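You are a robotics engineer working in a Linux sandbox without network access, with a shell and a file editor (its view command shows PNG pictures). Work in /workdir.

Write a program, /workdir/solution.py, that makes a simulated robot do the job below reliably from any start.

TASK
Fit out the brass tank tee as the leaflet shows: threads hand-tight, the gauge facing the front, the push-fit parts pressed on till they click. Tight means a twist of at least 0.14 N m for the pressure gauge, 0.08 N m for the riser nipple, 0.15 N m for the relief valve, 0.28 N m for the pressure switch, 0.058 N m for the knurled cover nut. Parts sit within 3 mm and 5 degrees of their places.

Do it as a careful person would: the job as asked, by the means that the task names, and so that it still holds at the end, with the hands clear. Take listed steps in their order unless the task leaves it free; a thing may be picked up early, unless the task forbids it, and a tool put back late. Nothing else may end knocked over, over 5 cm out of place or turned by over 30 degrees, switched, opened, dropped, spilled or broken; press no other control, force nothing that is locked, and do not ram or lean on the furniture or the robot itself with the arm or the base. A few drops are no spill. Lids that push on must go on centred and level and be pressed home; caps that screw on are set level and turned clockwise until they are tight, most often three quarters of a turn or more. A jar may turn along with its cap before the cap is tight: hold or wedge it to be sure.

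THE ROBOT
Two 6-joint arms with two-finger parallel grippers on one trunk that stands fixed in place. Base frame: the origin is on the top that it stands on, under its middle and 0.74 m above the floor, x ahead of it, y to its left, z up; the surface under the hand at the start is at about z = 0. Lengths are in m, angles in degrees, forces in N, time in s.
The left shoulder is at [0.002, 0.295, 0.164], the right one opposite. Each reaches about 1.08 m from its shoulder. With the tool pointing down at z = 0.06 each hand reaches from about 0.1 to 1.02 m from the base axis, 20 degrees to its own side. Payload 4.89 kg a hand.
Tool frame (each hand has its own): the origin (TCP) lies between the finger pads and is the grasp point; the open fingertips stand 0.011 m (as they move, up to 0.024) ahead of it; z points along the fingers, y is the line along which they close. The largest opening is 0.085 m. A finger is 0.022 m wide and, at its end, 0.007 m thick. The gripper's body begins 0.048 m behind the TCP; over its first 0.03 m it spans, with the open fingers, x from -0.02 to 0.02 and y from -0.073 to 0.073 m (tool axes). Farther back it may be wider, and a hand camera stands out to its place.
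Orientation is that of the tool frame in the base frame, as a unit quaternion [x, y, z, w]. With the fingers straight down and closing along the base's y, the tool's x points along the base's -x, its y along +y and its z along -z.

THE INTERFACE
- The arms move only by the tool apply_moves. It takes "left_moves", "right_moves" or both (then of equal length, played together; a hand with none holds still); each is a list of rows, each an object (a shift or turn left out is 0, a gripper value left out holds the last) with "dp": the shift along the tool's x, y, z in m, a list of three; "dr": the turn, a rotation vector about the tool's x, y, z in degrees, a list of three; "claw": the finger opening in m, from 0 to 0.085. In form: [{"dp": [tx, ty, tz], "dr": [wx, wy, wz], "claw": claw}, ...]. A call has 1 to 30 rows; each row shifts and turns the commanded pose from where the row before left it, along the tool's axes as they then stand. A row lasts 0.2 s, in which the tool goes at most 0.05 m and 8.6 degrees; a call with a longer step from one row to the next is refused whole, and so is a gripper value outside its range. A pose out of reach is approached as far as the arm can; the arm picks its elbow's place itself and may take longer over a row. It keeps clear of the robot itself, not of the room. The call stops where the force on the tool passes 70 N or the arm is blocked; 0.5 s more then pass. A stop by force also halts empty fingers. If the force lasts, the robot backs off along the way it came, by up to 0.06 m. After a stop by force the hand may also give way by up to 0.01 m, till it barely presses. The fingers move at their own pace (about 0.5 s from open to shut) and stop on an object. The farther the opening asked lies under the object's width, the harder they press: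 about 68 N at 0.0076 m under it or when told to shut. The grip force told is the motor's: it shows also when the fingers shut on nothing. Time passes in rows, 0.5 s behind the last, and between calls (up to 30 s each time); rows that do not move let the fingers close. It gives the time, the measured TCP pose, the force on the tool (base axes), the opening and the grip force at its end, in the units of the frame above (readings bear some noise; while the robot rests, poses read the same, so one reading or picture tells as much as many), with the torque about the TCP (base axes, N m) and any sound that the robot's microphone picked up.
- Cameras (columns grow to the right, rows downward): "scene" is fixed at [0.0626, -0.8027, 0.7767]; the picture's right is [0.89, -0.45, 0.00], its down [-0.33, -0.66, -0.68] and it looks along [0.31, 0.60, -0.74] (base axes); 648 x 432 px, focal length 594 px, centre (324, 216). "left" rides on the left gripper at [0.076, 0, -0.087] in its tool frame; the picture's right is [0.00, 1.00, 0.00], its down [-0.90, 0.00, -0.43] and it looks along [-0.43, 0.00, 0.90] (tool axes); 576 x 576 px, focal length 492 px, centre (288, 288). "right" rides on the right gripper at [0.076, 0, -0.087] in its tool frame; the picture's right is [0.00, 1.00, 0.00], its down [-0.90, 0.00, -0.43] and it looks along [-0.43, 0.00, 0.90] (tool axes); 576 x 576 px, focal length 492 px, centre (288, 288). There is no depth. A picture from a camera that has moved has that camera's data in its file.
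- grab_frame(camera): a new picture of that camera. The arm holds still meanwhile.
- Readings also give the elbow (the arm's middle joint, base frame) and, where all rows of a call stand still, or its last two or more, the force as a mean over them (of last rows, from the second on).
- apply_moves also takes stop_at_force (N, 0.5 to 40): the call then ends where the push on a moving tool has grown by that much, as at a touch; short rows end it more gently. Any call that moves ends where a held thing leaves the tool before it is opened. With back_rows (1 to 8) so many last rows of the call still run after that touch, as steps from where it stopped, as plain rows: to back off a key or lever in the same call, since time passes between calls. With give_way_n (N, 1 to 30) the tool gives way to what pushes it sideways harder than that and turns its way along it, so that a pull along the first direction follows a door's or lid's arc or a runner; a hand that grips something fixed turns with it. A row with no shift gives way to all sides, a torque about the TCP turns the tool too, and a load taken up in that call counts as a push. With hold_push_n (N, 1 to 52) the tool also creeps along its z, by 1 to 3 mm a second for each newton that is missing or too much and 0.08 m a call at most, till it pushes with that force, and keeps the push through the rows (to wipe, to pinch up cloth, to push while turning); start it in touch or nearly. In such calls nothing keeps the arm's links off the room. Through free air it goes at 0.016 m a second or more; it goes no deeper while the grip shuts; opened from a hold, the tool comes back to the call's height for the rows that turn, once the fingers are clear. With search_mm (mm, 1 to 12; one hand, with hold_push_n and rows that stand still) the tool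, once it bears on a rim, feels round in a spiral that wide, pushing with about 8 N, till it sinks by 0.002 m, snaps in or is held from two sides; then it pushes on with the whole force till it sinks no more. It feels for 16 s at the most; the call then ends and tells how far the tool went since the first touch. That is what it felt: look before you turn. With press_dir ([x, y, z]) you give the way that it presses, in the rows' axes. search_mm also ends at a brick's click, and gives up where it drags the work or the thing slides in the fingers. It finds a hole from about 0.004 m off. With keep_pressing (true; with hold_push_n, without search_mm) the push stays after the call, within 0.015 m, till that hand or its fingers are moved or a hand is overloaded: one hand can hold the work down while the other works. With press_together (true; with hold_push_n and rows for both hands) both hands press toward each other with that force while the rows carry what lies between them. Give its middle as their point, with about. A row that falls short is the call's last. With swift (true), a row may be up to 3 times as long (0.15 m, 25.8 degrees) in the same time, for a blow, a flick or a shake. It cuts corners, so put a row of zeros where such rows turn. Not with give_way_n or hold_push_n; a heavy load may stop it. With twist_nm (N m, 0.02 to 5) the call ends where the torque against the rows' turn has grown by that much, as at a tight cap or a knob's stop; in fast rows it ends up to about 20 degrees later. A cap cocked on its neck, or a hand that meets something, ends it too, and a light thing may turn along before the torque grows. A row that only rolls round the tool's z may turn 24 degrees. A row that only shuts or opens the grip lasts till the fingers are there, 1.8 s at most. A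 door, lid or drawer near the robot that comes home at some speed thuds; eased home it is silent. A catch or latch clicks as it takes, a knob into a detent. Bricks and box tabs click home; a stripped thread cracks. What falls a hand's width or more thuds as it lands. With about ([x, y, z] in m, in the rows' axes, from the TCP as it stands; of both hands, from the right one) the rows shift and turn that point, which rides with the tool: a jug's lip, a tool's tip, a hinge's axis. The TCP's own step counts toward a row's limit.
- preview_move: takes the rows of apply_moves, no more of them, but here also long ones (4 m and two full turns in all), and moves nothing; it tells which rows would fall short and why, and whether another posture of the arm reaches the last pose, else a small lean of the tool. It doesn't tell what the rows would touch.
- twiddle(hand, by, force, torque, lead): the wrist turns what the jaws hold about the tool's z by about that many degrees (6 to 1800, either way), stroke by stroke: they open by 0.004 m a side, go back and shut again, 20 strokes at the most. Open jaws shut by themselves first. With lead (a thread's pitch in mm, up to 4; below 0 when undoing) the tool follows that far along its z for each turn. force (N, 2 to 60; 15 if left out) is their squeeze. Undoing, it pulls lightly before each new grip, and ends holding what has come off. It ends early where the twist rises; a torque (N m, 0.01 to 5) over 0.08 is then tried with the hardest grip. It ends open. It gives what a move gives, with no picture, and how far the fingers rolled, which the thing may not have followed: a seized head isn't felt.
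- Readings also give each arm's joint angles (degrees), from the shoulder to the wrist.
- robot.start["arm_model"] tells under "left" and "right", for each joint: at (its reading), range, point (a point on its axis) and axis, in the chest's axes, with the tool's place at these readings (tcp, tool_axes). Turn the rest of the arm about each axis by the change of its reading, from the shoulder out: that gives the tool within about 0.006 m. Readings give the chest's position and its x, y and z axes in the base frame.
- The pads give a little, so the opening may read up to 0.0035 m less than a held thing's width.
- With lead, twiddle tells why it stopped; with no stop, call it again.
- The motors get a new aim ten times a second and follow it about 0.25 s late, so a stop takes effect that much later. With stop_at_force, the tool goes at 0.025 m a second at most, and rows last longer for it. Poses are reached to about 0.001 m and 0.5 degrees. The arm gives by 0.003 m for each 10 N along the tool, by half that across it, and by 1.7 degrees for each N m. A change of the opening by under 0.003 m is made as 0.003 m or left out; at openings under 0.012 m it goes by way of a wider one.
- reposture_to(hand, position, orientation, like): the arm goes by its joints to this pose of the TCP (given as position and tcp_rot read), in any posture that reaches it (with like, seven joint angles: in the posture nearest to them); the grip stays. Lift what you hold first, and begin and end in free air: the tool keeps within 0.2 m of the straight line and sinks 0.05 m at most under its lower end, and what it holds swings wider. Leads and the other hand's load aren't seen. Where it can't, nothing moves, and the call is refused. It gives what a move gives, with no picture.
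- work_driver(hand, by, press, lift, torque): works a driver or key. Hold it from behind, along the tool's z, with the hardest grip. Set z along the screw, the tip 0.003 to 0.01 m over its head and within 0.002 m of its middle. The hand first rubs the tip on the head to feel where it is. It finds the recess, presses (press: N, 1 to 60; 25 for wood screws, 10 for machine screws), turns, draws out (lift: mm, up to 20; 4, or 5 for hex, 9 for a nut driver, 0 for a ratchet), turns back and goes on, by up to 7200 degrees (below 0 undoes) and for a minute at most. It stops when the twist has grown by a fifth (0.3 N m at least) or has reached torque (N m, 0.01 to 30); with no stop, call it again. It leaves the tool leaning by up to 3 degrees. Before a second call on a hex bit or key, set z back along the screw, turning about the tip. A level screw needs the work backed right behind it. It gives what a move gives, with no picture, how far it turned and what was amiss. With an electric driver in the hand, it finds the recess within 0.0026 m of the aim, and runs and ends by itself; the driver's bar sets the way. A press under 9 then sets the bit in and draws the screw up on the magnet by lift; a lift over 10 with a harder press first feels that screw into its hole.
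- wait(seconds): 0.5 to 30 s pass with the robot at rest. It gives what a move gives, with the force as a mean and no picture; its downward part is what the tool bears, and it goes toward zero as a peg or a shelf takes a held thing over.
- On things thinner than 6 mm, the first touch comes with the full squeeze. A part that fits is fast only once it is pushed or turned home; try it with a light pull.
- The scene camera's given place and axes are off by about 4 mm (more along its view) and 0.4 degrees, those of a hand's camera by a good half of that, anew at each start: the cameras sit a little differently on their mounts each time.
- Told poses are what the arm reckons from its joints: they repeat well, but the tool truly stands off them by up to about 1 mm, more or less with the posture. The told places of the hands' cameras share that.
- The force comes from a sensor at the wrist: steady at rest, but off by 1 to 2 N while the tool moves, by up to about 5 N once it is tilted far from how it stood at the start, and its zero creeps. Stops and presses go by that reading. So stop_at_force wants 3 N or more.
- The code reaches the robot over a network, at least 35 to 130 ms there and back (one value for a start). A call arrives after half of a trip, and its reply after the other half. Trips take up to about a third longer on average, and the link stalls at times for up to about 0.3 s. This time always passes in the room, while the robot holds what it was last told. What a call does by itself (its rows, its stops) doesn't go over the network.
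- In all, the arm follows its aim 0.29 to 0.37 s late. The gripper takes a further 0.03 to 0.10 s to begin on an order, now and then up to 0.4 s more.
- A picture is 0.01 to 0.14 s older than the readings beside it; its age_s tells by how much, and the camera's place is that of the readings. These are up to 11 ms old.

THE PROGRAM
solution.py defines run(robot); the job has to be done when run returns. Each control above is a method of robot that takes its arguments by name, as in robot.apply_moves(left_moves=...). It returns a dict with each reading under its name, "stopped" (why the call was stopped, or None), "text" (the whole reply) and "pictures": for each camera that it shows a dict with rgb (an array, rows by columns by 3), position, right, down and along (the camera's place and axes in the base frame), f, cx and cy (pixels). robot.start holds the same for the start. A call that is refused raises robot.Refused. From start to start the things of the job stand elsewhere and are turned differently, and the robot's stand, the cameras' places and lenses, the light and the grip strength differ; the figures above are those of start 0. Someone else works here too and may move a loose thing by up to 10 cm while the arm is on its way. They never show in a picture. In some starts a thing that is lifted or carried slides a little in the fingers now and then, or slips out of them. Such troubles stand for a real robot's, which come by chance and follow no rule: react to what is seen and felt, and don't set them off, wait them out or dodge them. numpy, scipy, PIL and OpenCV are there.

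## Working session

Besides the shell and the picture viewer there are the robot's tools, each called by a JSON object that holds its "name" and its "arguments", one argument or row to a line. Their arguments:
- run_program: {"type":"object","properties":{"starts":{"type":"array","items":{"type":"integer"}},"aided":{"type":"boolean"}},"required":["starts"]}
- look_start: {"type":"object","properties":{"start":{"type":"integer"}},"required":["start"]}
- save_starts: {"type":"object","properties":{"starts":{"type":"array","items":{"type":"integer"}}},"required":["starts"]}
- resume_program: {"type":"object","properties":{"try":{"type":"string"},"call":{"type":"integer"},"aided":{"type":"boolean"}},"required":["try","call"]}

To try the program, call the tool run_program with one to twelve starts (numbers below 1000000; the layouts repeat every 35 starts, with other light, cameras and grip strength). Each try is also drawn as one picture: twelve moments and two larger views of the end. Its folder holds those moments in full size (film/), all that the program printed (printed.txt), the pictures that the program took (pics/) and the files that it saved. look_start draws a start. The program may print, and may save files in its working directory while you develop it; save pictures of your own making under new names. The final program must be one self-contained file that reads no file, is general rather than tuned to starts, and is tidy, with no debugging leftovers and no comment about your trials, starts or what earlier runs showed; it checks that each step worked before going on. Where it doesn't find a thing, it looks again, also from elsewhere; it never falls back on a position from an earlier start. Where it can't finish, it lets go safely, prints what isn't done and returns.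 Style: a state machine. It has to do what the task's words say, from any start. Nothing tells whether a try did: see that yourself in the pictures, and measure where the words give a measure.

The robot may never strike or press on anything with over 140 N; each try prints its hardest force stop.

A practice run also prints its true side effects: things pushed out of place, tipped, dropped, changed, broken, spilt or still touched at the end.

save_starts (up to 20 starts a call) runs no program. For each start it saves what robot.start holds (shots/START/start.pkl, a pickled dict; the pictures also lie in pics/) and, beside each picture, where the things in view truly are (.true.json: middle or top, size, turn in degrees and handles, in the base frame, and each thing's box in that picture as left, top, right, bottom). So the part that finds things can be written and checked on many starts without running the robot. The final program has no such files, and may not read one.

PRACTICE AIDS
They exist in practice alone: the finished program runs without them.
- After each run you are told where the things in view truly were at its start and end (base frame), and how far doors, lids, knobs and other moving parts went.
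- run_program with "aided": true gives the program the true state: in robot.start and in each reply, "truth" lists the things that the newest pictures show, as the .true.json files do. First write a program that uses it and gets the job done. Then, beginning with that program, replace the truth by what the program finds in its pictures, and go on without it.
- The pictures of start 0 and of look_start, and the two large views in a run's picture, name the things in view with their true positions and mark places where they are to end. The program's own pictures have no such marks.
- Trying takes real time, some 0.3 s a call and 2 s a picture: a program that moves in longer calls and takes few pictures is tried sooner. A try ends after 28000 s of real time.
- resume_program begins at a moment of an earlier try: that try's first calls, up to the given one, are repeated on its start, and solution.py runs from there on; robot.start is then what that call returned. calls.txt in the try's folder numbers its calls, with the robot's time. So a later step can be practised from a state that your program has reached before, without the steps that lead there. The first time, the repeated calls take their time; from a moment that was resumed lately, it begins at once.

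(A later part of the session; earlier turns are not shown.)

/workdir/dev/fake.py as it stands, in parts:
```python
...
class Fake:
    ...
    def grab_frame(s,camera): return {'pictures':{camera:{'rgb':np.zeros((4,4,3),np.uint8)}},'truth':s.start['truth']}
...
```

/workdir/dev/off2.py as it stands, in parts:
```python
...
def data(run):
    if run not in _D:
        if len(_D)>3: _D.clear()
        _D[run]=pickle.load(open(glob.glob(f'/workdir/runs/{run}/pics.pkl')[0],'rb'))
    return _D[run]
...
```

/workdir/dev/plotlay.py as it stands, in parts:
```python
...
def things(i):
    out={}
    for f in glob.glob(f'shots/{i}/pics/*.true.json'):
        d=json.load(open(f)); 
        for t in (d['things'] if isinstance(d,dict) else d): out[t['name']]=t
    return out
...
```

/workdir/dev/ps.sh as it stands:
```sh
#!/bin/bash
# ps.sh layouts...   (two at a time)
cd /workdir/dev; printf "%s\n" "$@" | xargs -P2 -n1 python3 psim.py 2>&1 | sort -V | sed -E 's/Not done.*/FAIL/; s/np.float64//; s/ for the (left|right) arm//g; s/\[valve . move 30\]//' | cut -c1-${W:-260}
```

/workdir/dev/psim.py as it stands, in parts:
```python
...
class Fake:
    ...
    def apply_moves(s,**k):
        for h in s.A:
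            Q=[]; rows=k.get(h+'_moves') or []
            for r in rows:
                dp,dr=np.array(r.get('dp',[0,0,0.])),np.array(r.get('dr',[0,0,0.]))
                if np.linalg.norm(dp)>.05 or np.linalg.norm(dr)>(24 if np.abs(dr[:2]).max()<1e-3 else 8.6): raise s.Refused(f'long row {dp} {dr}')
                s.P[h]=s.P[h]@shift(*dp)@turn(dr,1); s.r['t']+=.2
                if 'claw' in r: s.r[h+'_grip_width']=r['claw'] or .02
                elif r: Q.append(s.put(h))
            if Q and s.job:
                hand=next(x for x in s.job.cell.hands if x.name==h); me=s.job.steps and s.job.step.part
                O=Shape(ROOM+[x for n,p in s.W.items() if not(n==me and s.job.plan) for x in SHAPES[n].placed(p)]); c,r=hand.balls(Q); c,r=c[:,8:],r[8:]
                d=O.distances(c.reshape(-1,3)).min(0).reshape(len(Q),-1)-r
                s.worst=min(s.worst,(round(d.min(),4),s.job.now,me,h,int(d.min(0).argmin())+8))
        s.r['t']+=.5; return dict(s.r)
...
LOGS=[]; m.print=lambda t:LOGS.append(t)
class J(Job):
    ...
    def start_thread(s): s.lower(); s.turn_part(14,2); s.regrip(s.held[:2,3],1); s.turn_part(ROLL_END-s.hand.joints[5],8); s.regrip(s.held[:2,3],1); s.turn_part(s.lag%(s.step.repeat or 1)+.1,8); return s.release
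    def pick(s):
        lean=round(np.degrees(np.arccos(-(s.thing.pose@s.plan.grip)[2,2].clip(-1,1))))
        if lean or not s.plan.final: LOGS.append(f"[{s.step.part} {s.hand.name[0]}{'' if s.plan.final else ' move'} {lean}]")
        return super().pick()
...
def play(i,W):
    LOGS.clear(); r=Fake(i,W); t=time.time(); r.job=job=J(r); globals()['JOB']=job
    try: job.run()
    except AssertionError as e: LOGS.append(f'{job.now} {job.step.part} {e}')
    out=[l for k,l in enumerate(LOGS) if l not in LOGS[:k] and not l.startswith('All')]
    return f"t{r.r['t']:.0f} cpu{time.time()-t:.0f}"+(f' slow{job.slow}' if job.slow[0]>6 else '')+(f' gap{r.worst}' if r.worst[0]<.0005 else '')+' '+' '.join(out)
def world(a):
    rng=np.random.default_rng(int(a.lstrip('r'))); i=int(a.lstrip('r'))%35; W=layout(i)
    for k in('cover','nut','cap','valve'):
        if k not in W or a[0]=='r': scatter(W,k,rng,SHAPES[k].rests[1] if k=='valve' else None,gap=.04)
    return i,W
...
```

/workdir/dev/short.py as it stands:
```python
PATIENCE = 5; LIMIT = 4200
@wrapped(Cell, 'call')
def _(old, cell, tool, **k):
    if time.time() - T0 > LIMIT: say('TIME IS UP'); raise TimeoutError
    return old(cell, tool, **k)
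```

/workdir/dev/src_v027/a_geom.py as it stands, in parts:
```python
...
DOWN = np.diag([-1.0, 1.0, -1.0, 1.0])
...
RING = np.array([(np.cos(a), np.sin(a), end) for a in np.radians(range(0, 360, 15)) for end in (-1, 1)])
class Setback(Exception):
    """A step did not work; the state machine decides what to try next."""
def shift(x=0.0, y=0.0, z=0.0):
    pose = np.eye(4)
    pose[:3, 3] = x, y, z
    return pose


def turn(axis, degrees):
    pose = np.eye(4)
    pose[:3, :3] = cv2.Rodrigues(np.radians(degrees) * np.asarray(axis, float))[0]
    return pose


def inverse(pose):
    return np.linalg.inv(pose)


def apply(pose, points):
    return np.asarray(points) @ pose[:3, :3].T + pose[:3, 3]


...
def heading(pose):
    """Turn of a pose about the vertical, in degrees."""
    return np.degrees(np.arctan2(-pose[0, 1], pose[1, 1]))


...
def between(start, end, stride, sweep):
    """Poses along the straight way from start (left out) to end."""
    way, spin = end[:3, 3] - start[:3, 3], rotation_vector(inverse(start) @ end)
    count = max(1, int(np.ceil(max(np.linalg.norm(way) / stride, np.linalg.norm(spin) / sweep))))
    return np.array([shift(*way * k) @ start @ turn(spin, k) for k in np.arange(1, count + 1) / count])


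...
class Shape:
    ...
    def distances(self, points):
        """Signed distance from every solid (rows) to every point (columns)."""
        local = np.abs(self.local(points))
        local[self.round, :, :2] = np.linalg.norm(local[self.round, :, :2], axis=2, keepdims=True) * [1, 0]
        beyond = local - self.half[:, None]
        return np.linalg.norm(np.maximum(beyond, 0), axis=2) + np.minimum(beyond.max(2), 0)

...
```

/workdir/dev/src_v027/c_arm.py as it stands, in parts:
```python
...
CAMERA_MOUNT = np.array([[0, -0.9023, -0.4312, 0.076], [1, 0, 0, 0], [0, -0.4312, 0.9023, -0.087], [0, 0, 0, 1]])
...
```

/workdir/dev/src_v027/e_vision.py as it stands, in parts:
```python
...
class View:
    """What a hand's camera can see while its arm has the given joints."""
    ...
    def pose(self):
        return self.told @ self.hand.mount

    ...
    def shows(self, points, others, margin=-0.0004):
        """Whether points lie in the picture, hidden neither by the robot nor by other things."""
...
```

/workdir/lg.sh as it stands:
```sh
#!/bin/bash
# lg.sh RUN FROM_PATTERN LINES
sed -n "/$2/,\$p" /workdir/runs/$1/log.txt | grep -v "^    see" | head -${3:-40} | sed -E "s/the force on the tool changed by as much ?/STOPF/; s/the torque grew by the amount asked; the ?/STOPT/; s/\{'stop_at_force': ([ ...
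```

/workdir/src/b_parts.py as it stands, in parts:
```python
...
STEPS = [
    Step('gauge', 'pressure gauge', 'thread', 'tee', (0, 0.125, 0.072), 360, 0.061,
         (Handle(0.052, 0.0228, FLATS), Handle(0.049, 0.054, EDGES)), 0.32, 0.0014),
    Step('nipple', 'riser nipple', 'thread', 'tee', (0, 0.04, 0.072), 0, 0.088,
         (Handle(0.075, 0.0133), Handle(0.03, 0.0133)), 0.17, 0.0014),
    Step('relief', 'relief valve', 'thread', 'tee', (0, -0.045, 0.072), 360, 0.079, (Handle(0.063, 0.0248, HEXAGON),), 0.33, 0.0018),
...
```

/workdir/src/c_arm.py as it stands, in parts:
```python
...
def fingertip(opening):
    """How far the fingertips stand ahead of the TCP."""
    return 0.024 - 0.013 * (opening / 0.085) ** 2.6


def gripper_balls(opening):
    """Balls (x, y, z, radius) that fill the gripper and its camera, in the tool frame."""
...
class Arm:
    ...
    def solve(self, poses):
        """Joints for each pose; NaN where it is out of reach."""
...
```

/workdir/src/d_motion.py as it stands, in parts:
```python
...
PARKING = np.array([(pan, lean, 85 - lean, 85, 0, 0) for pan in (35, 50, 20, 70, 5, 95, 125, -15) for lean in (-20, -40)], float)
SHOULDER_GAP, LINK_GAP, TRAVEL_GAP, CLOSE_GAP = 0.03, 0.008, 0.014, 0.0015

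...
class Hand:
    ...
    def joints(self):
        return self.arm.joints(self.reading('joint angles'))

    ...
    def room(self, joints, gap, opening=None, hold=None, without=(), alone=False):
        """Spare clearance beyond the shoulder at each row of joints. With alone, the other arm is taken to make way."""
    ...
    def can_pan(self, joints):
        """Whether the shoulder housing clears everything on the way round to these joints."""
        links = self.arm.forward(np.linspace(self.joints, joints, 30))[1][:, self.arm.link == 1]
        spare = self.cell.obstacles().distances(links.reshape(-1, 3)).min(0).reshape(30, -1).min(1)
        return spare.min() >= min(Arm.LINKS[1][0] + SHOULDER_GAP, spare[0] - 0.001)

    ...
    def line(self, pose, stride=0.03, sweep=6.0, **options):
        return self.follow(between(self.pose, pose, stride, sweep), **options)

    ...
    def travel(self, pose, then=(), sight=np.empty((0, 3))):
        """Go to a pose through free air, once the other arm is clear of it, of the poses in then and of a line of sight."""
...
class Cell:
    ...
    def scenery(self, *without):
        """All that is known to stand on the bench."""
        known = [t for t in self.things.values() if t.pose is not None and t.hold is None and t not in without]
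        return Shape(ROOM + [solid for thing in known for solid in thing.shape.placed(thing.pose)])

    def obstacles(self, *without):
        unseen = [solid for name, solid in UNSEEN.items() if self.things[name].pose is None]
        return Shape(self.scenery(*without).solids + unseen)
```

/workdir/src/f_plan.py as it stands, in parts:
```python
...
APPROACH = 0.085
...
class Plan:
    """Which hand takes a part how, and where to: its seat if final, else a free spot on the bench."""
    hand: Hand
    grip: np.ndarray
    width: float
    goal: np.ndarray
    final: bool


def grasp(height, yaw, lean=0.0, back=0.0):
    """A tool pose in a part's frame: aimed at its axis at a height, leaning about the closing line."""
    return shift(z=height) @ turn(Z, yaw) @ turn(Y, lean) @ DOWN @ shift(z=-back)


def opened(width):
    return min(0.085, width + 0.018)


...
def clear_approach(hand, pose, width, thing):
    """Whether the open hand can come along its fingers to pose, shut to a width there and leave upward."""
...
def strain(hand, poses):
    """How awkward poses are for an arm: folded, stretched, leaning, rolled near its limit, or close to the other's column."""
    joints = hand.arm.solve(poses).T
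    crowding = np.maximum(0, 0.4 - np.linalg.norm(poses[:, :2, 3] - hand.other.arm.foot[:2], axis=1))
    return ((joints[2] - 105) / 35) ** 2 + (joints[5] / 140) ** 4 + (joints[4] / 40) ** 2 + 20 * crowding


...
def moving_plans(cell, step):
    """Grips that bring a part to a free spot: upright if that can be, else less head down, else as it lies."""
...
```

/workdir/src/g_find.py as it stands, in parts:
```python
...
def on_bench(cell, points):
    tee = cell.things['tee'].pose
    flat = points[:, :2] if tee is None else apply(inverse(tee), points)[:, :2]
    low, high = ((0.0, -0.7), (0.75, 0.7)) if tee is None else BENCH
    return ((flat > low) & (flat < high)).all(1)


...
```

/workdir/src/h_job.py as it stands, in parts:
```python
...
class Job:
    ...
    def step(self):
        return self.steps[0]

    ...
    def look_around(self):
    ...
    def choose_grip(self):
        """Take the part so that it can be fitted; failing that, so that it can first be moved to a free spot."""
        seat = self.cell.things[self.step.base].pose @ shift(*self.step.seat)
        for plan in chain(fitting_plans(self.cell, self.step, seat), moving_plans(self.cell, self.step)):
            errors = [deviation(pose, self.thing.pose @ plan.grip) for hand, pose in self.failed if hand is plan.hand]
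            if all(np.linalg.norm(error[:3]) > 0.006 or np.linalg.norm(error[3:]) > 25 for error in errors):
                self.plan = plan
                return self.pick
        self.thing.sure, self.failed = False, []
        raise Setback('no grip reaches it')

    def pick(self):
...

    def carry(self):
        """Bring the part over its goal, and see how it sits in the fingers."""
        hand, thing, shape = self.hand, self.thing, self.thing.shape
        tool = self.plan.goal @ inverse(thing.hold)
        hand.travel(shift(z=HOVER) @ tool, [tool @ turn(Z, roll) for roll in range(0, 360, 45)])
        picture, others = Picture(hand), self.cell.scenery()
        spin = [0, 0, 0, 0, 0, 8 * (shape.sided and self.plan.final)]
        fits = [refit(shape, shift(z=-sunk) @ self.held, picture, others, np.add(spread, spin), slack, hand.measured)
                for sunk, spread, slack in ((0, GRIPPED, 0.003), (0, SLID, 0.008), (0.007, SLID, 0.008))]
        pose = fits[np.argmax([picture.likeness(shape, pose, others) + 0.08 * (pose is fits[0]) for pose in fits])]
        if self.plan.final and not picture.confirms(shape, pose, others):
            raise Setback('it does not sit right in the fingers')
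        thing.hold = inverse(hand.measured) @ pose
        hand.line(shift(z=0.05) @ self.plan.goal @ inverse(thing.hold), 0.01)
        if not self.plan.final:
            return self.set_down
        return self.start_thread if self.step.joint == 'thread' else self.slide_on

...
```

```bash
cd /workdir; python3 - <<'E'
def sub(f,a,b):
    s=open(f).read(); assert a in s,(f,a); open(f,'w').write(s.replace(a,b,1))
f='src/f_plan.py'
sub(f,"    return min(0.085, width + 0.018)","    return width and min(0.085, width + 0.018)")
sub(f,'''    """Which hand takes a part how, and where to: its seat if final, else a free spot on the bench."""''',
'''    """Which hand takes a part how, and where to: its seat if final, else a free spot. With no width, shut fingers shove it."""''')
s=open(f).read()
s+='''

def shoving_plans(cell, thing):
    """Strokes that slide a part out of a tight spot, to where it has more room and is easier to reach."""
    others, skin = cell.obstacles(thing), apply(thing.pose, thing.shape.skin(thing.shape.size / 8)[0])
    middle, balls, found = skin.mean(0) * [1, 1, 0], gripper_balls(0), []
    tools = np.array([grasp(skin[:, 2].min() + 0.008, yaw, lean, fingertip(0)) for yaw in range(0, 360, 30) for lean in (-40, -20, 0, 20, 40)])
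    for way, length in product(RING[::2] * [1, 1, 0], (0.05, 0.1)):
        space = [others.distances(skin + 0.002 * Z + share * length * way)[1:].min() for share in np.linspace(0, 1, 6)]
        if min(space) < min(space[0] - 0.001, 0.005) or not on_bench(cell, middle[None] + (length + 0.05) * way)[0]:
            continue
        stroke, starts = shift(*length * way), shift(*middle - (((middle - skin) @ way).max() + 0.015) * way) @ tools
        ease = np.nanmin([30, *(strain(hand, (stroke @ shift(*middle) @ grasp(0.04, 0))[None])[0] for hand in cell.hands)])
        for hand in cell.hands:
            costs = strain(hand, starts) + 2 * ease - 200 * min(space[-1], 0.05) - 5 * starts[:, 2, 2] ** 2
            found += [(costs[k], hand, starts[k], stroke) for k in np.flatnonzero(costs < 99)]
    for _, hand, start, stroke in sorted(found, key=lambda option: option[0]):
        grip, poses = inverse(thing.pose) @ start, between(start, stroke @ start, 0.02, 1)
        beside = all((thing.shape.distances(apply(grip @ shift(z=-back), balls[:, :3])) > balls[:, 3] + 0.002).all() for back in (0, 0.02, 0.04))
        if beside and hand.room(hand.arm.solve(poses), CLOSE_GAP, 0, None, [thing], alone=True).min() >= 0 and all(
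                clear_approach(hand, pose, 0, thing) for pose in (start, poses[-1])):
            yield Plan(hand, grip, 0, stroke @ thing.pose, False)
'''
open(f,'w').write(s)
f='src/h_job.py'
sub(f,"moving_plans(self.cell, self.step)):\n","moving_plans(self.cell, self.step), shoving_plans(self.cell, self.thing)):\n")
sub(f,"                return self.pick\n","                return self.pick if plan.width else self.shove\n")
sub(f,"    def carry(self):",'''    def shove(self):
        hand, thing, start = self.hand, self.thing, self.thing.pose @ self.plan.grip
        self.failed.append((hand, start))
        hand.grip(0)
        hand.travel(start @ shift(z=-APPROACH), [start, self.plan.goal @ self.plan.grip])
        thing.sure = False
        if hand.line(start, 0.005, stop_at_force=6) or hand.line(self.plan.goal @ self.plan.grip, 0.005, stop_at_force=8):
            raise Setback('the fingers met something')
        thing.pose, thing.fell = self.plan.goal, self.plan.goal[:3, 3]
        hand.line(hand.pose @ shift(z=-APPROACH), 0.01)
        hand.grip(0.085)
        self.tries[self.step.part] += 1
        return self.find

    def carry(self):''')
sub('dev/psim.py',"    def pick(s):","    def shove(s): LOGS.append(f'[{s.step.part} {s.hand.name[0]} shove {(s.plan.goal-s.thing.pose)[:2,3].round(2)}]'); r=super().shove(); s.cell.robot.W[s.step.part]=s.plan.goal; return r\n    def pick(s):")
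sub('dev/psim.py',"s.r[h+'_grip_width']=r['claw'] or .02","s.r[h+'_grip_width']=r['claw']")
sub('dev/psim.py',"s.worst=min(s.worst,(round(d.min(),4),s.job.now,me,h,int(d.min(0).argmin())+8))","k=np.unravel_index(d.argmin(),d.shape); s.worst=min(s.worst,(round(d.min(),4),s.job.now,me,h,int(k[1])+8,c[k].round(2).tolist()))")
E
cd dev; ./ps.sh 4 14 17 7; cat > t6.py <<'E'
import sys,os; os.environ['HALT']='1'
from psim import *
import psim
try: play(*world('5'))
except Setback as e: print(e)
E
cat > t6.py <<'E'
from psim import *
import psim
i,W=world('5'); r=Fake(i,W); job=J(r); job.now='x'; job.look_around(); cell=job.cell
for k in('switch','cover'): cell.things[k].pose=shift(.3,-.2,.2)
h=cell.hands[1]; t=W['nut'][:3,3]+[0,0,.01]; print(h.joints)
for tilt in(-70,-50,-25,-10,10,28,45):
  for d in(.24,.33,.42):
    out=[]
    for yaw in range(0,360,15):
        cam=turn(Z,yaw)@DOWN@turn(Y,tilt)@CAMERA_MOUNT; p=shift(*t)@shift(*-cam[:3,3])@cam@shift(z=-d)@inverse(CAMERA_MOUNT); j=h.arm.solve(p)[0]
        if h.room(j,TRAVEL_GAP,alone=True)[0]>=0 and View(h,j).shows(t[None],cell.scenery(cell.things['nut']),.002)[0]: out.append((yaw,int(j[0]),h.can_pan(j)))
    if out: print(tilt,d,len(out),[o[:2] for o in out if o[2]])
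print([ (p,h.can_pan(np.array([p,0,90,90,0,0]))) for p in range(-160,0,20)])
E
python3 t6.py | sed 's/np.//g; s/ //g' | cut -c1-150
```

```text
AttributeError: 'tuple' object has no attribute 'get'
AttributeError: 'tuple' object has no attribute 'get'
AttributeError: 'tuple' object has no attribute 'get'
AttributeError: 'tuple' object has no attribute 'get'
Traceback (most recent call last):
Traceback (most recent call last):
Traceback (most recent call last):
Traceback (most recent call last):
  File "/workdir/dev/psim.py", line 43, in apply_moves
  File "/workdir/dev/psim.py", line 43, in apply_moves
  File "/workdir/dev/psim.py", line 43, in apply_moves
  File "/workdir/dev/psim.py", line 43, in apply_moves
  File "/workdir/dev/psim.py", line 82, in run
  File "/workdir/dev/psim.py", line 82, in run
  File "/workdir/dev/psim.py", line 82, in run
  File "/workdir/dev/psim.py", line 82, in run
  File "/workdir/dev/psim.py", line 91, in play
  File "/workdir/dev/psim.py", line 91, in play
  File "/workdir/dev/psim.py", line 91, in play
  File "/workdir/dev/psim.py", line 91, in play
  File "/workdir/dev/psim.py", line 101, in <module>
  File "/workdir/dev/psim.py", line 101, in <module>
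  File "/workdir/dev/psim.py", line 101, in <module>
  File "/workdir/dev/psim.py", line 101, in <module>
  File "/workdir/src/d_motion.py", line 102, in send
  File "/workdir/src/d_motion.py", line 102, in send
  File "/workdir/src/d_motion.py", line 102, in send
  File "/workdir/src/d_motion.py", line 102, in send
  File "/workdir/src/d_motion.py", line 118, in follow
  File "/workdir/src/d_motion.py", line 118, in follow
  File "/workdir/src/d_motion.py", line 118, in follow
  File "/workdir/src/d_motion.py", line 118, in follow
  File "/workdir/src/d_motion.py", line 203, in park
  File "/workdir/src/d_motion.py", line 203, in park
  File "/workdir/src/d_motion.py", line 203, in park
  File "/workdir/src/d_motion.py", line 203, in park
  File "/workdir/src/d_motion.py", line 218, in run
  File "/workdir/src/d_motion.py", line 218, in run
  File "/workdir/src/d_motion.py", line 218, in run
  File "/workdir/src/d_motion.py", line 218, in run
  File "/workdir/src/d_motion.py", line 248, in call
  File "/workdir/src/d_motion.py", line 248, in call
  File "/workdir/src/d_motion.py", line 248, in call
  File "/workdir/src/d_motion.py", line 248, in call
  File "/workdir/src/h_job.py", line 65, in look_around
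  File "/workdir/src/h_job.py", line 65, in look_around
  File "/workdir/src/h_job.py", line 65, in look_around
  File "/workdir/src/h_job.py", line 65, in look_around
    Q=[]; rows=k.get(h+'_moves') or []
[-27.18855.8354116.2873121.6272-9.987892.8548]
-500.247[]
-500.338[(165,-50),(210,-10)]
-500.426[(165,-44)]
-250.248[]
-250.3311[(195,-49)]
-250.4212[(180,-46),(195,-34),(210,-21),(225,-7)]
-100.242[]
-100.3310[]
-100.4211[]
280.246[]
280.339[]
280.4212[]
450.249[]
450.3310[]
450.4211[(0,-48)]
[(-160,False_),(-140,False_),(-120,False_),(-100,False_),(-80,False_),(-60,False_),(-40,True_),(-20,True_)]
```

```bash
cd /workdir; sed -i 's/CLOSE_GAP = 0.03, 0.008/CLOSE_GAP = 0.018, 0.008/' src/d_motion.py; cd dev; sed -i 's/k=np.unravel_index(d.argmin(),d.shape)/w=np.unravel_index(d.argmin(),d.shape)/; s/int(k\[1\])+8,c\[k\]/int(w[1])+8,c[w]/' psim.py; sed -i 's/| sort -V/| sort -V | uniq | tail -${N:-36}/' ps.sh; N=8 ./ps.sh 4 14 17 7 5 28
```

```text
4 t233 cpu15 cover/choose_grip: no grip reaches it FAIL
5 t498 cpu17 gap((0.0), 'press', 'cap', 'right', 44, [0.27, -0.32, 0.25]) [switch r 10] [nut r move 30]  [valve r 10]
7 t442 cpu11 gap((-0.0363), 'look_around', 'gauge', 'left', 39, [0.64, 0.23, 0.55]) [valve l move 0] 
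14 t472 cpu13 gap((0.0), 'press', 'cap', 'right', 44, [0.27, -0.32, 0.25]) [switch r 10] [cover r 20] [valve l move 0] 
17 t485 cpu12 gap((-0.0366), 'look_around', 'gauge', 'right', 38, [0.6, -0.3, 0.59]) [cover r move 20] [valve l move 0] 
28 t477 cpu26 slow(10, 'carry') gap((-0.0028), 'look_around', 'gauge', 'left', 38, [0.57, 0.21, 0.55]) [valve l move 0] 
```

```bash
cd /workdir/dev; cat > t6.py <<'E'
from psim import *
import psim
i,W=world('4'); r=Fake(i,W); job=J(r); job.now='x'; job.look_around(); cell=job.cell
for k,s in zip(('gauge','nipple','relief','switch'),STEPS): cell.things[k].pose=W['tee']@shift(*s.seat)
thing=cell.things['cover']; print(thing.pose[:3,3],heading(thing.pose),[h.joints.round() for h in cell.hands])
others, skin = cell.obstacles(thing), apply(thing.pose, thing.shape.skin(thing.shape.size / 8)[0])
middle, balls = skin.mean(0) * [1, 1, 0], gripper_balls(0)
tools = np.array([grasp(0.008, yaw, lean, fingertip(0)) for yaw in range(0, 360, 30) for lean in (-40, -20, 0, 20, 40)])
for way in RING[::2]*[1,1,0]:
    space=[others.distances(skin + 0.002 * Z + s * .1 * way)[1:].min() for s in np.linspace(0, 1, 6)]
    if min(space[:4])<.005: continue
    starts=shift(*middle - (((middle - skin) @ way).max() + 0.015) * way) @ tools; out=[]
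    for h in cell.hands:
        J_=h.arm.solve(starts); rm=h.room(J_,CLOSE_GAP,0,None,[thing],alone=True)
        be=np.array([all((thing.shape.distances(apply(inverse(thing.pose)@s @ shift(z=-back), balls[:, :3])) > balls[:, 3] + 0.002).all() for back in (0, 0.02, 0.04)) for s in starts])
        out.append((np.isfinite(J_[:,0]).sum(),(rm>=0).sum(),((rm>=0)&be).sum(),rm[be].max().round(3) if be.any() else None))
    print(way[:2].round(1),np.round(space,3)[[0,3,5]],str(out).replace('np.int64','').replace('np.float64',''))
E
python3 t6.py
```

```text
[ 0.182 -0.363  0.   ] -140.0 [array([ 18., -27., 143., 109.,   7.,  47.]), array([ 57., -25., 144., 128.,   5., 148.])]
[0.5 0.9] [ 0.017  0.015 -0.005] [((46), (3), (0), (-0.034)), ((8), (1), (0), (-0.005))]
[0.3 1. ] [0.017 0.029 0.019] [((44), (4), (0), (-0.023)), ((7), (2), (0), (-0.049))]
[0. 1.] [0.017 0.045 0.045] [((42), (4), (0), (-0.116)), ((7), (3), (1), (0.001))]
[-0.3  1. ] [0.017 0.051 0.07 ] [((42), (12), (0), (-0.02)), ((9), (0), (0), (-0.005))]
[-0.5  0.9] [0.017 0.037 0.047] [((44), (13), (0), (-0.001)), ((13), (0), (0), (-0.001))]
[-0.7  0.7] [0.017 0.021 0.022] [((48), (0), (0), (-0.009)), ((15), (0), (0), (-0.009))]
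[-0.9  0.5] [ 0.017  0.006 -0.004] [((46), (0), (0), (-0.01)), ((17), (0), (0), (-0.01))]
```

```bash
cd /workdir; python3 - <<'E'
f='src/f_plan.py'; s=open(f).read(); a=s.index("def shoving_plans")
s=s[:a]+'''def shoving_plans(cell, thing):
    """Strokes that slide a part out of a tight spot, to where it has more room and is easier to reach."""
    others, skin = cell.obstacles(thing), apply(thing.pose, thing.shape.skin(thing.shape.size / 8)[0])
    middle, (bottom, top), found = skin.mean(0) * [1, 1, 0], np.percentile(skin[:, 2], (0, 100)), []
    tools = np.array([grasp(0.65 * bottom + 0.35 * top, yaw, lean, fingertip(0)) for yaw in range(0, 360, 15) for lean in range(-45, 46, 15)])
    swept = np.concatenate([gripper_balls(0) - [0, 0, back, 0] for back in (0, 0.02, 0.04)])
    centres = np.array([apply(tool, swept[:, :3]) for tool in tools])
    for way, length in product(RING[::2] * [1, 1, 0], (0.05, 0.1)):
        space = [others.distances(skin + 0.002 * Z + share * length * way)[1:].min() for share in np.linspace(0, 1, 6)]
        if min(space) < min(space[0] - 0.001, 0.005) or not on_bench(cell, middle[None] + (length + 0.05) * way)[0]:
            continue
        ahead = np.where(centres[..., 2] - swept[:, 3] < top, centres @ way + swept[:, 3], 0).max(1)
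        stroke, starts = shift(*length * way), tools.copy()
        starts[:, :3, 3] += middle - np.outer(((middle - skin) @ way).max() + ahead + 0.003, way)
        ease = np.nanmin([30, *(strain(hand, (stroke @ shift(*middle) @ grasp(0.04, 0))[None])[0] for hand in cell.hands)])
        for hand in cell.hands:
            costs = strain(hand, starts) + 2 * ease + 200 * (ahead - min(space[-1], 0.05)) - 5 * starts[:, 2, 2] ** 2
            clear = hand.room(hand.arm.solve(starts), CLOSE_GAP, 0, None, [thing], alone=True) >= 0
            found += [(costs[k], hand, starts[k], stroke) for k in np.flatnonzero(clear)]
    for _, hand, start, stroke in sorted(found, key=lambda option: option[0]):
        if all(clear_approach(hand, pose, 0, thing) for pose in (start, *between(start, stroke @ start, 0.025, 1))):
            yield Plan(hand, inverse(thing.pose) @ start, 0, stroke @ thing.pose, False)
'''
open(f,'w').write(s)
E
cd dev; N=8 ./ps.sh 4 29; cd ..; ./mk.sh dev/spy.py dev/short.py
```

```text
4 t503 cpu22 gap((0.0), 'press', 'cap', 'right', 44, [0.32, -0.27, 0.25]) [cover r shove [-0.03  0.1 ]] [valve l move 20]  valve/pick: no free way
29 t458 cpu15 gap((-0.0123), 'look_around', 'gauge', 'right', 38, [0.58, -0.52, 0.55]) [valve l shove [-0.05 -0.09]] 
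```

{"name": "run_program", "arguments": {
  "starts": [108,48,180,39],
  "aided": true
}}

```text
start 108: the program ran to its end; ended at 687 s after 292 calls; force stops 0; side effects: none; picture: runs/030_start108/film.png
truly, at the start (base frame, m): switch cover middle [0.364, -0.559, 0.026], turned 104.0 degrees; pressure gauge middle [0.216, 0.19, 0.067], turned -90.0 degrees; relief valve middle [0.373, 0.19, 0.067], turned -90.0 degrees; riser nipple middle [0.296, 0.19, 0.057], turned -90.0 degrees; pressure switch middle [0.246, -0.39, 0.064], turned -90.0 degrees; knurled cover nut middle [0.294, -0.568, 0.008], turned -20.0 degrees; push-fit ball valve middle [0.428, 0.099, 0.019], turned 14.0 degrees; blue pipe stub middle [0.361, -0.39, 0.061], turned -90.0 degrees; push-fit end cap middle [0.274, 0.302, 0.016], turned -54.0 degrees; leaflet middle [0.571, -0.216, 0.133], turned -72.0 degrees
truly, at the end (base frame, m): switch cover middle [0.364, -0.559, 0.026], turned 104.0 degrees; pressure gauge middle [0.266, 0.025, 0.11], turned -94.0 degrees; relief valve middle [0.263, -0.145, 0.109], turned -90.0 degrees; riser nipple middle [0.266, -0.06, 0.122], turned -135.0 degrees; pressure switch middle [0.564, -0.6, 0.044], turned 124.0 degrees; knurled cover nut middle [0.294, -0.568, 0.008], turned -20.0 degrees; push-fit ball valve middle [0.428, 0.099, 0.019], turned 14.0 degrees; blue pipe stub middle [0.361, -0.39, 0.061], turned -90.0 degrees; push-fit end cap middle [0.274, 0.302, 0.016], turned -54.0 degrees; leaflet middle [0.571, -0.216, 0.133], turned -72.0 degrees
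pressure switch: the right arm did not get there: None
pressure switch: the fingers did not get it
pressure switch: the fingers did not get it
pressure switch: the left arm did not get there: None
Not done: pressure switch, switch cover, knurled cover nut, ball valve, blue pipe, end cap

start 48: the program ran to its end; ended at 1298 s after 532 calls; force stops 0; side effects: none; picture: runs/030_start48/film.png
truly, at the start (base frame, m): switch cover middle [0.434, -0.549, 0.026], turned -174.0 degrees; pressure gauge middle [0.266, 0.14, 0.067], turned -90.0 degrees; relief valve middle [0.423, 0.14, 0.067], turned -90.0 degrees; riser nipple middle [0.346, 0.14, 0.057], turned -90.0 degrees; pressure switch middle [0.296, -0.44, 0.064], turned -90.0 degrees; push-fit ball valve middle [0.192, 0.315, 0.019], turned 85.0 degrees; blue pipe stub middle [0.411, -0.44, 0.061], turned -90.0 degrees; push-fit end cap middle [0.091, 0.007, 0.016], turned 59.0 degrees; leaflet middle [0.563, -0.145, 0.133], turned -71.0 degrees
truly, at the end (base frame, m): switch cover middle [0.404, -0.646, 0.026], turned 124.0 degrees; pressure gauge middle [0.317, -0.025, 0.11], turned -90.0 degrees; relief valve middle [0.313, -0.195, 0.109], turned -90.0 degrees; riser nipple middle [0.316, -0.11, 0.122], turned -90.0 degrees; pressure switch middle [0.316, -0.11, 0.208], turned 90.0 degrees; push-fit ball valve middle [0.192, 0.315, 0.019], turned 85.0 degrees; blue pipe stub middle [0.411, -0.44, 0.061], turned -90.0 degrees; push-fit end cap middle [0.091, 0.007, 0.016], turned 59.0 degrees
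pressure gauge: the gauge is no longer where it was
pressure gauge: the gauge was not found
riser nipple: the right arm did not get there: None
switch cover: the cover slipped out of the fingers
switch cover: the cover is no longer where it was
switch cover: the cover is no longer where it was
switch cover: the cover is no longer where it was
switch cover: the cover is no longer where it was
Not done: switch cover, knurled cover nut, ball valve, blue pipe, end cap

start 180: the program ran to its end; ended at 788 s after 333 calls; force stops 0; side effects: none; picture: runs/030_start180/film.png
truly, at the start (base frame, m): switch cover middle [0.504, -0.587, 0.026], turned 156.0 degrees; pressure gauge middle [0.216, 0.09, 0.067], turned -90.0 degrees; relief valve middle [0.373, 0.09, 0.067], turned -90.0 degrees; riser nipple middle [0.296, 0.09, 0.057], turned -90.0 degrees; pressure switch middle [0.246, -0.49, 0.064], turned -90.0 degrees; push-fit ball valve middle [0.111, -0.007, 0.019], turned -155.0 degrees; blue pipe stub middle [0.361, -0.49, 0.061], turned -90.0 degrees; push-fit end cap middle [0.34, 0.173, 0.016], turned 136.0 degrees; leaflet middle [0.499, -0.219, 0.133], turned -99.0 degrees
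truly, at the end (base frame, m): switch cover middle [0.504, -0.587, 0.026], turned 156.0 degrees; pressure gauge middle [0.267, -0.075, 0.11], turned -90.0 degrees; relief valve middle [0.263, -0.245, 0.109], turned -90.0 degrees; riser nipple middle [0.266, -0.16, 0.122], turned -135.0 degrees; pressure switch middle [0.267, -0.749, 0.044], turned 150.0 degrees; blue pipe stub middle [0.361, -0.49, 0.061], turned -90.0 degrees; push-fit end cap middle [0.34, 0.173, 0.016], turned 136.0 degrees; leaflet middle [0.499, -0.219, 0.133], turned -99.0 degrees
pressure switch: the fingers did not get it
pressure switch: the fingers did not get it
pressure switch: the fingers did not get it
pressure switch: the fingers did not get it
Not done: pressure switch, switch cover, knurled cover nut, ball valve, blue pipe, end cap

start 39: the program ran to its end; ended at 892 s after 374 calls; force stops 0; side effects: none; picture: runs/030_start39/film.png
truly, at the start (base frame, m): switch cover middle [0.182, -0.363, 0.026], turned 130.0 degrees; pressure gauge middle [0.267, 0.14, 0.067], turned -90.0 degrees; relief valve middle [0.423, 0.14, 0.067], turned -90.0 degrees; riser nipple middle [0.346, 0.14, 0.057], turned -90.0 degrees; pressure switch middle [0.296, -0.44, 0.064], turned -90.0 degrees; push-fit ball valve middle [0.141, 0.256, 0.019], turned 77.0 degrees; blue pipe stub middle [0.411, -0.44, 0.061], turned -90.0 degrees; push-fit end cap middle [0.09, -0.083, 0.016], turned 59.0 degrees; leaflet middle [0.518, -0.123, 0.133], turned -86.0 degrees
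truly, at the end (base frame, m): switch cover middle [0.167, -0.326, 0.026], turned 121.0 degrees; pressure gauge middle [0.317, -0.025, 0.11], turned -90.0 degrees; relief valve middle [0.313, -0.195, 0.109], turned -90.0 degrees; riser nipple middle [0.316, -0.11, 0.122], turned -135.0 degrees; pressure switch middle [0.316, -0.11, 0.208], turned 90.0 degrees; knurled cover nut middle [0.309, -0.693, 0.008], turned -55.0 degrees; push-fit ball valve middle [0.141, 0.256, 0.019], turned 77.0 degrees; blue pipe stub middle [0.411, -0.44, 0.061], turned -90.0 degrees; push-fit end cap middle [0.09, -0.083, 0.016], turned 59.0 degrees
switch cover: the right arm did not get there: stopped in row 3 (right hand): the held thing left the tool; the commanded pose is now the measured one
switch cover: the fingers did not get it
switch cover: the fingers did not get it
switch cover: the fingers did not get it
Not done: switch cover, knurled cover nut, ball valve, blue pipe, end cap
```

```bash
cd /workdir; ./lg.sh 030_start180 "^find switch" 26 190; echo ----; ./lg.sh 030_start39 "^find cover" 30 190
```

```text
find switch right t=598 real=554
choose_grip switch None t=598 real=554
 plan True grip [-0. -2.8 48.8] y90.0 up[-0.17 0. -0.98] goal [ 265.8 -159.5 164. ] y-0.1 
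pick switch right t=598 real=554
 fit 38 L0.64 s0.68 [-2.3 -0.5 0. ] [-0. -0. 0.] [ 245.6 -489.8 20. ] y0.1  true [0.246,-0.49,0.064] y0 t0 z0.02
 fit 39 L0.38 s0.54 [ 0. -0.3 0. ] [-0. 0. -0.1] [ 245.6 -490.1 20. ] y-0.1  true [0.246,-0.49,0.064] y0 t0 z0.02
SETBACK pick the fingers did not get it true [0.244,-0.49,0.064] y-1 t0 z0.02
recover switch right t=612 real=567
find switch right t=614 real=569
 located switch 40 [ 243.8 -489.1 20. ] y-0.8  true [0.244,-0.49,0.064] y-1 t0 z0.02
choose_grip switch None t=616 real=574
 plan True grip [ 0. 2.8 48.8] y-90.0 up[-0.17 0. -0.98] goal [ 265.8 -159.5 164. ] y-0.1 
pick switch left t=616 real=574
 fit 41 L0.63 s0.69 [-0.2 -0.3 0. ] [0. 0. 0.1] [ 243.6 -489.4 20.1] y-0.7  true [0.244,-0.49,0.064] y-1 t0 z0.02
 fit 42 L0.52 s0.60 [ 0.1 -0.3 0. ] [-0. -0. -0.1] [ 243.7 -489.7 20.1] y-0.8  true [0.244,-0.49,0.064] y-1 t0 z0.02
SETBACK pick the fingers did not get it true [0.244,-0.49,0.064] y-1 t0 z0.02
recover switch left t=648 real=603
find switch left t=651 real=606
 located switch 43 [ 244.3 -489.4 20.1] y-0.7  true [0.244,-0.49,0.064] y-1 t0 z0.02
choose_grip switch None t=668 real=624
 plan True grip [-0. -8. 46.9] y90.0 up[-0.5 0. -0.87] goal [ 265.8 -159.5 164. ] y179.9 
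pick switch right t=668 real=624
 fit 44 L0.60 s0.72 [-0.2 -0.1 0. ] [ 0. -0. 0.1] [ 244. -489.5 20.1] y-0.6  true [0.244,-0.49,0.064] y-1 t0 z0.02
 fit 45 L0.48 s0.61 [-0.2 0.4 -0. ] [ 0. 0. -0.1] [ 243.8 -489.1 20.1] y-0.7  true [0.244,-0.49,0.064] y-1 t0 z0.02
SETBACK pick the fingers did not get it true [0.244,-0.49,0.064] y-1 t0 z0.02
recover switch right t=684 real=640
----
find cover right t=716 real=707
choose_grip cover None t=716 real=707
shove cover right t=716 real=710
 . r {} p[0.3304,-0.1568,0.2512] r101.5 F[0.2,-0.3,1.0] M-0.01 w0.0 the held thing left the tool; the comman 
SETBACK shove the right arm did not get there: stopped in row 3 (right hand): the held thing left the tool; the commanded pose is now the measured one true [0.182,-0.363,0.026] y-140 t0 z0.0
recover cover right t=722 real=714
find cover right t=724 real=717
choose_grip cover None t=724 real=717
shove cover right t=724 real=720
find cover right t=743 real=737
 located cover 39 [ 166.9 -325.6 -0.1] y30.6  true [0.167,-0.326,0.026] y-149 t0 z0.0
choose_grip cover None t=745 real=743
 plan True grip [ 0. 5.1 44.1] y-90.0 up[-0.34 0. -0.94] goal [ 315.9 -110.5 192. ] y0.1 
pick cover left t=745 real=743
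 fit 40 L0.65 s0.74 [-0.1 -0.5 -0. ] [ 0. -0. 0.5] [ 166.9 -326.1 -0.1] y31.1  true [0.167,-0.326,0.026] y-149 t0 z0.0
 fit 41 L0.50 s0.64 [ 0. -0.3 -0.1] [-0. -0. -0.5] [ 166.9 -326.4 -0.2] y30.6  true [0.167,-0.326,0.026] y-149 t0 z0.0
SETBACK pick the fingers did not get it true [0.167,-0.326,0.026] y-149 t0 z0.0
recover cover left t=773 real=765
find cover left t=776 real=768
 located cover 42 [ 166.7 -325.6 -0.2] y30.6  true [0.167,-0.326,0.026] y-149 t0 z0.0
choose_grip cover None t=793 real=783
 plan True grip [ 0. 5.1 44.1] y90.0 up[ 0.34 0. -0.94] goal [ 315.9 -110.5 192. ] y-179.9 
pick cover left t=793 real=783
 fit 43 L0.58 s0.61 [ 0.7 -0.2 -0. ] [-0. -0. 0.8] [ 167.3 -325.7 -0.2] y31.4  true [0.167,-0.326,0.026] y-149 t0 z0.0
 fit 44 L0.46 s0.57 [-0.2 0.3 -0. ] [-0. -0. 0.2] [ 167.1 -325.4 -0.3] y31.6  true [0.167,-0.326,0.026] y-149 t0 z0.0
SETBACK pick the fingers did not get it true [0.167,-0.326,0.026] y-149 t0 z0.0
recover cover left t=820 real=804
find cover left t=824 real=806
 located cover 45 [ 166.8 -325.5 -0.3] y30.6  true [0.167,-0.326,0.026] y-149 t0 z0.0
choose_grip cover None t=846 real=825
```

```bash
cd /workdir; grep -n "" runs/030_start180/calls.txt | awk -F: '$1>=280 && $1<=288' | cut -c1-220; cd dev; python3 off2.py 330 4 030_start180 38 39 030_start39 41 030_start48 $(python3 - <<'E'
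import sys; sys.argv=['x']
from off2 import *
d=data('030_start48')['pics']; k=[i for i,p in enumerate(d) if p['state'] and p['state']==('pick','cover')]; print(k[2],end='')
E
); cd ..; ./lg.sh 030_start48 "^find cover" 22 170
```

```text
280:280 668.0 s apply_moves
281:281 668.0 s grab_frame
282:282 672.3 s apply_moves
283:283 676.6 s apply_moves
284:284 676.7 s grab_frame
285:285 681.4 s apply_moves
286:286 681.5 s grab_frame
287:287 682.8 s apply_moves
288:288 684.4 s apply_moves
find cover right t=1216 real=1211
choose_grip cover None t=1216 real=1211
 plan True grip [ 0. 0. 45.] y-90.0 up[ 0. 0. -1.] goal [ 316.6 -109.8 192. ] y179.7 
pick cover right t=1216 real=1211
 fit 115 L0.68 s0.71 [ 0. -0.2 -0. ] [-0. 0. -0.2] [ 435.4 -548.4 -0. ] y95.6  true [0.434,-0.549,0.026] y-84 t0 z0.0
 fit 116 L0.43 s0.55 [-0.1 0.1 -0. ] [ 0. -0. 0.2] [ 435.3 -548.3 -0.1] y95.8  true [0.434,-0.549,0.026] y-84 t0 z0.0
carry cover right t=1233 real=1226
 . r {} p[0.4399,-0.5515,0.3418] r-44.5 F[0.1,-0.7,-0.6] M-0.04 w0.0 the held thing left the tool; the comman [heard: thud]
SETBACK carry the cover slipped out of the fingers true [0.403,-0.646,0.03] y-149 t171 z0.0
recover cover right t=1236 real=1230
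find cover right t=1237 real=1231
 located cover 119 [ 380.8 -610.2 42.7] y12.8 up[-0. 1. 0.01] true [0.404,-0.646,0.026] y-146 t180 z0.0
choose_grip cover None t=1250 real=1249
 plan False grip [ 0. 1.5 31.3] y-90.0 up[-0.77 0. -0.64] goal [ 365.7 -699.9 -0. ] y-90.0 
pick cover right t=1250 real=1249
 fit 120 L0.00 s0.14 [ 0.3 -0.2 0. ] [-0.2 0.6 -1.4] [ 381. -610.3 42.7] y-27.9 up[-0.02 1. 0.01] true [0.404,-0.646,0.026] y-146 t180 z0.0
SETBACK pick the cover is no longer where it was true [0.404,-0.646,0.026] y-146 t180 z0.0
recover cover right t=1256 real=1255
find cover right t=1260 real=1257
 located cover 121 [ 386.9 -614.5 38.2] y-0.6 up[-0.13 0.97 0.18] true [0.404,-0.646,0.026] y-146 t180 z0.0
choose_grip cover None t=1262 real=1262
 plan False grip [ 0. 1.5 31.3] y-90.0 up[-0.77 0. -0.64] goal [ 465.7 -700. -0. ] y30.0 
```

View /workdir/viz/m.png

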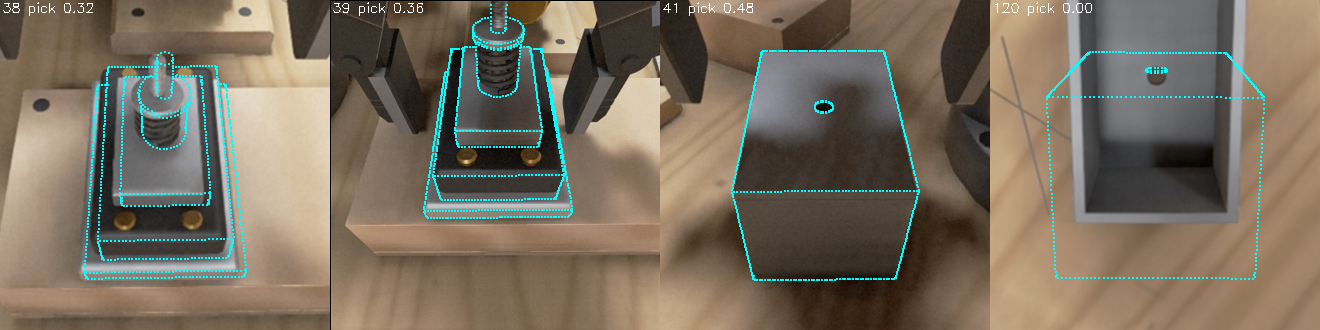

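```bash
cd /workdir; cat > solution.py <<'E'
def run(robot):
    for c in (0, 0, 0.07, 0):
        r = robot.apply_moves(right_moves=[{'claw': c}])
        print(c, r['t'], r['right_grip_width'], r['right_grasp_force'], r['right_ft_force'], r['right_position'], r['stopped'])
    robot.grab_frame(camera='right')
E
grep -E "^(SETBACK|  plan|find)" runs/030_start108/log.txt | tail -14 | cut -c1-170; grep -E "^(SETBACK|find|  loca)" runs/030_start48/log.txt | head -14 | cut -c1-150
```

```text
  plan True grip [ 0.  0. 49.] y-90.0 up[ 0.  0. -1.] goal [265.3 -59.2 164. ] y-0.3 up[-0.  0.  1.]
SETBACK pick the right arm did not get there: None true [0.246, -0.39, 0.064] y0 t0 z0.02
find switch left t=550 real=515
  plan True grip [ 0.  0. 49.] y90.0 up[ 0.  0. -1.] goal [265.3 -59.2 164. ] y179.7 up[ 0. -0.  1.]
SETBACK pick the fingers did not get it true [0.246, -0.39, 0.064] y0 t0 z0.02
find switch left t=573 real=533
  plan True grip [ 0.   8.  46.9] y90.0 up[ 0.5   0.   -0.87] goal [265.3 -59.2 164. ] y-0.3 up[-0.  0.  1.]
SETBACK pick the fingers did not get it true [0.246, -0.39, 0.064] y0 t0 z0.02
find switch right t=616 real=564
  plan True grip [ 0.   8.  46.9] y90.0 up[ 0.5   0.   -0.87] goal [265.3 -59.2 164. ] y179.7 up[ 0. -0.  1.]
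SETBACK pick the left arm did not get there: None true [0.246, -0.39, 0.064] y0 t0 z0.02
find switch left t=641 real=586
  plan False grip [ 0.  0. 74.] y100.0 up[ 0.  0. -1.] goal [ 562.9 -600.5   -0.2] y-150.0 up[0. 0. 1.]
find switch right t=684 real=631
  located tee 3 [ 316.8 -145.8    0. ] y-0.1 up[-0.  0.  1.] 
  located leaflet 5 [ 555.2 -145.9    0. ] y19.1 up[-0.  0.  1.] true [0.563, -0.145, 0.133] y19 t0 z0.0
  located left rack 6 [349.8 136.2  -0. ] y0.0 up[-0. -0.  1.] 
  located right rack 7 [ 344.5 -440.4    0. ] y-0.2 up[-0. -0.  1.] 
  located cover 16 [ 435.3 -548.3   -0. ] y95.8 up[-0. -0.  1.] true [0.434, -0.549, 0.026] y-84 t0 z0.0
  located valve 19 [232.8 303.2  17.4] y175.8 up[-0.16  0.99  0.  ] true [0.192, 0.315, 0.019] y175 t90 z-0.011
  located cap 20 [91.9  7.6 -0. ] y16.0 up[ 0. -0.  1.] true [0.091, 0.007, 0.016] y149 t0 z0.0
  located nut 21 [ 210.8 -287.6    0. ] y-4.0 up[-0. -0.  1.] true [0.21, -0.288, 0.008] y-110 t0 z0.0
find gauge None t=151 real=144
SETBACK pick the gauge is no longer where it was true [0.266, 0.14, 0.067] y0 t0 z0.029
find gauge left t=170 real=159
SETBACK find the gauge was not found true [0.266, 0.14, 0.067] y0 t0 z0.029
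find gauge None t=610 real=556
  located gauge 98 [266.6 140.1  29. ] y0.1 up[-0. -0.  1.] true [0.266, 0.14, 0.067] y0 t0 z0.029
```

{"name": "resume_program", "arguments": {
  "try": "030_start180",
  "call": 286
}}

```text
start 180: the program ran to its end; ended at 687 s after 5 calls; force stops 0; side effects: tt switch is still touched; picture: runs/031_start180/film.png
truly, at the start (base frame, m): switch cover middle [0.504, -0.587, 0.026], turned 156.0 degrees; pressure gauge middle [0.216, 0.09, 0.067], turned -90.0 degrees; relief valve middle [0.373, 0.09, 0.067], turned -90.0 degrees; riser nipple middle [0.296, 0.09, 0.057], turned -90.0 degrees; pressure switch middle [0.246, -0.49, 0.064], turned -90.0 degrees; push-fit ball valve middle [0.111, -0.007, 0.019], turned -155.0 degrees; blue pipe stub middle [0.361, -0.49, 0.061], turned -90.0 degrees; push-fit end cap middle [0.34, 0.173, 0.016], turned 136.0 degrees; leaflet middle [0.499, -0.219, 0.133], turned -99.0 degrees
truly, at the end (base frame, m): switch cover middle [0.504, -0.587, 0.026], turned 156.0 degrees; pressure gauge middle [0.267, -0.075, 0.11], turned -90.0 degrees; relief valve middle [0.263, -0.245, 0.109], turned -90.0 degrees; riser nipple middle [0.266, -0.16, 0.122], turned -135.0 degrees; pressure switch middle [0.244, -0.489, 0.064], turned -91.0 degrees; push-fit ball valve middle [0.111, -0.007, 0.019], turned -155.0 degrees; blue pipe stub middle [0.361, -0.49, 0.061], turned -90.0 degrees; push-fit end cap middle [0.34, 0.173, 0.016], turned 136.0 degrees; leaflet middle [0.499, -0.219, 0.133], turned -99.0 degrees
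0 683.1 0.0559 47.4 [-0.4, -0.1, -2.2] [0.244, -0.4976, 0.0675] None
0 684.0 0.0559 47.6 [-0.3, 0.4, -2.3] [0.244, -0.4976, 0.0675] None
0.07 685.0 0.0703 0.0 [-0.6, 0.9, -2.1] [0.2442, -0.4975, 0.0666] None
0 686.7 0.0559 47.8 [-0.5, 1.5, -1.6] [0.2441, -0.4973, 0.0673] None
```

```bash
cd /workdir; ./lg.sh 030_start108 "^find switch" 7 200; grep -n grab_frame runs/030_start39/calls.txt | awk '$2>770 && $2<773'; awk '$2>536 && $2<552' runs/030_start108/calls.txt | tr '\n' ';'; grep -E "^(find switch|pick switch|recover)" runs/030_start108/log.txt | head -3
cat > solution.py <<'E'
def run(robot):
    for c in (0, 0.074, 0):
        r = robot.apply_moves(left_moves=[{'claw': c}])
        print(c, r['t'], r['left_grip_width'], r['left_grasp_force'], r['left_ft_force'], r['left_position'], r['stopped'])
    robot.grab_frame(camera='left')
E
```

```text
find switch right t=544 real=510
choose_grip switch None t=544 real=510
 plan True grip [ 0. 0. 49.] y-90.0 up[ 0. 0. -1.] goal [265.3 -59.2 164. ] y-0.3 
pick switch left t=544 real=510
SETBACK pick the right arm did not get there: None true [0.246,-0.39,0.064] y0 t0 z0.02
recover switch left t=550 real=514
find switch left t=550 real=515
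329:329 770.3 s grab_frame
228 538.6 s apply_moves;229 539.8 s apply_moves;230 540.9 s apply_moves;231 542.1 s apply_moves;232 543.6 s apply_moves;233 543.7 s grab_frame;234 545.2 s apply_moves;235 549.5 s apply_moves;236 550.4 s apply_moves;237 551.5 s apply_moves;find switch right t=544 real=510
pick switch left t=544 real=510
recover switch left t=550 real=514
```

{"name": "resume_program", "arguments": {
  "try": "030_start39",
  "call": 329
}}

```text
start 39: the program ran to its end; ended at 775 s after 4 calls; force stops 0; side effects: none; picture: runs/032_start39/film.png
truly, at the start (base frame, m): switch cover middle [0.182, -0.363, 0.026], turned 130.0 degrees; pressure gauge middle [0.267, 0.14, 0.067], turned -90.0 degrees; relief valve middle [0.423, 0.14, 0.067], turned -90.0 degrees; riser nipple middle [0.346, 0.14, 0.057], turned -90.0 degrees; pressure switch middle [0.296, -0.44, 0.064], turned -90.0 degrees; push-fit ball valve middle [0.141, 0.256, 0.019], turned 77.0 degrees; blue pipe stub middle [0.411, -0.44, 0.061], turned -90.0 degrees; push-fit end cap middle [0.09, -0.083, 0.016], turned 59.0 degrees; leaflet middle [0.518, -0.123, 0.133], turned -86.0 degrees
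truly, at the end (base frame, m): switch cover middle [0.167, -0.326, 0.026], turned 121.0 degrees; relief valve middle [0.313, -0.195, 0.109], turned -90.0 degrees; pressure switch middle [0.316, -0.11, 0.208], turned 90.0 degrees; push-fit ball valve middle [0.141, 0.256, 0.019], turned 77.0 degrees; blue pipe stub middle [0.411, -0.44, 0.061], turned -90.0 degrees; push-fit end cap middle [0.09, -0.083, 0.016], turned 59.0 degrees; leaflet middle [0.518, -0.123, 0.133], turned -86.0 degrees
0 771.8 0.0 33.4 [-0.3, 0.6, 0.1] [0.1562, -0.3075, 0.087] None
0.074 773.1 0.0745 0.0 [-0.3, 0.8, 0.3] [0.1562, -0.3075, 0.0869] None
0 774.6 0.0 35.3 [-0.4, 0.7, 0.3] [0.1563, -0.3074, 0.0869] None
```

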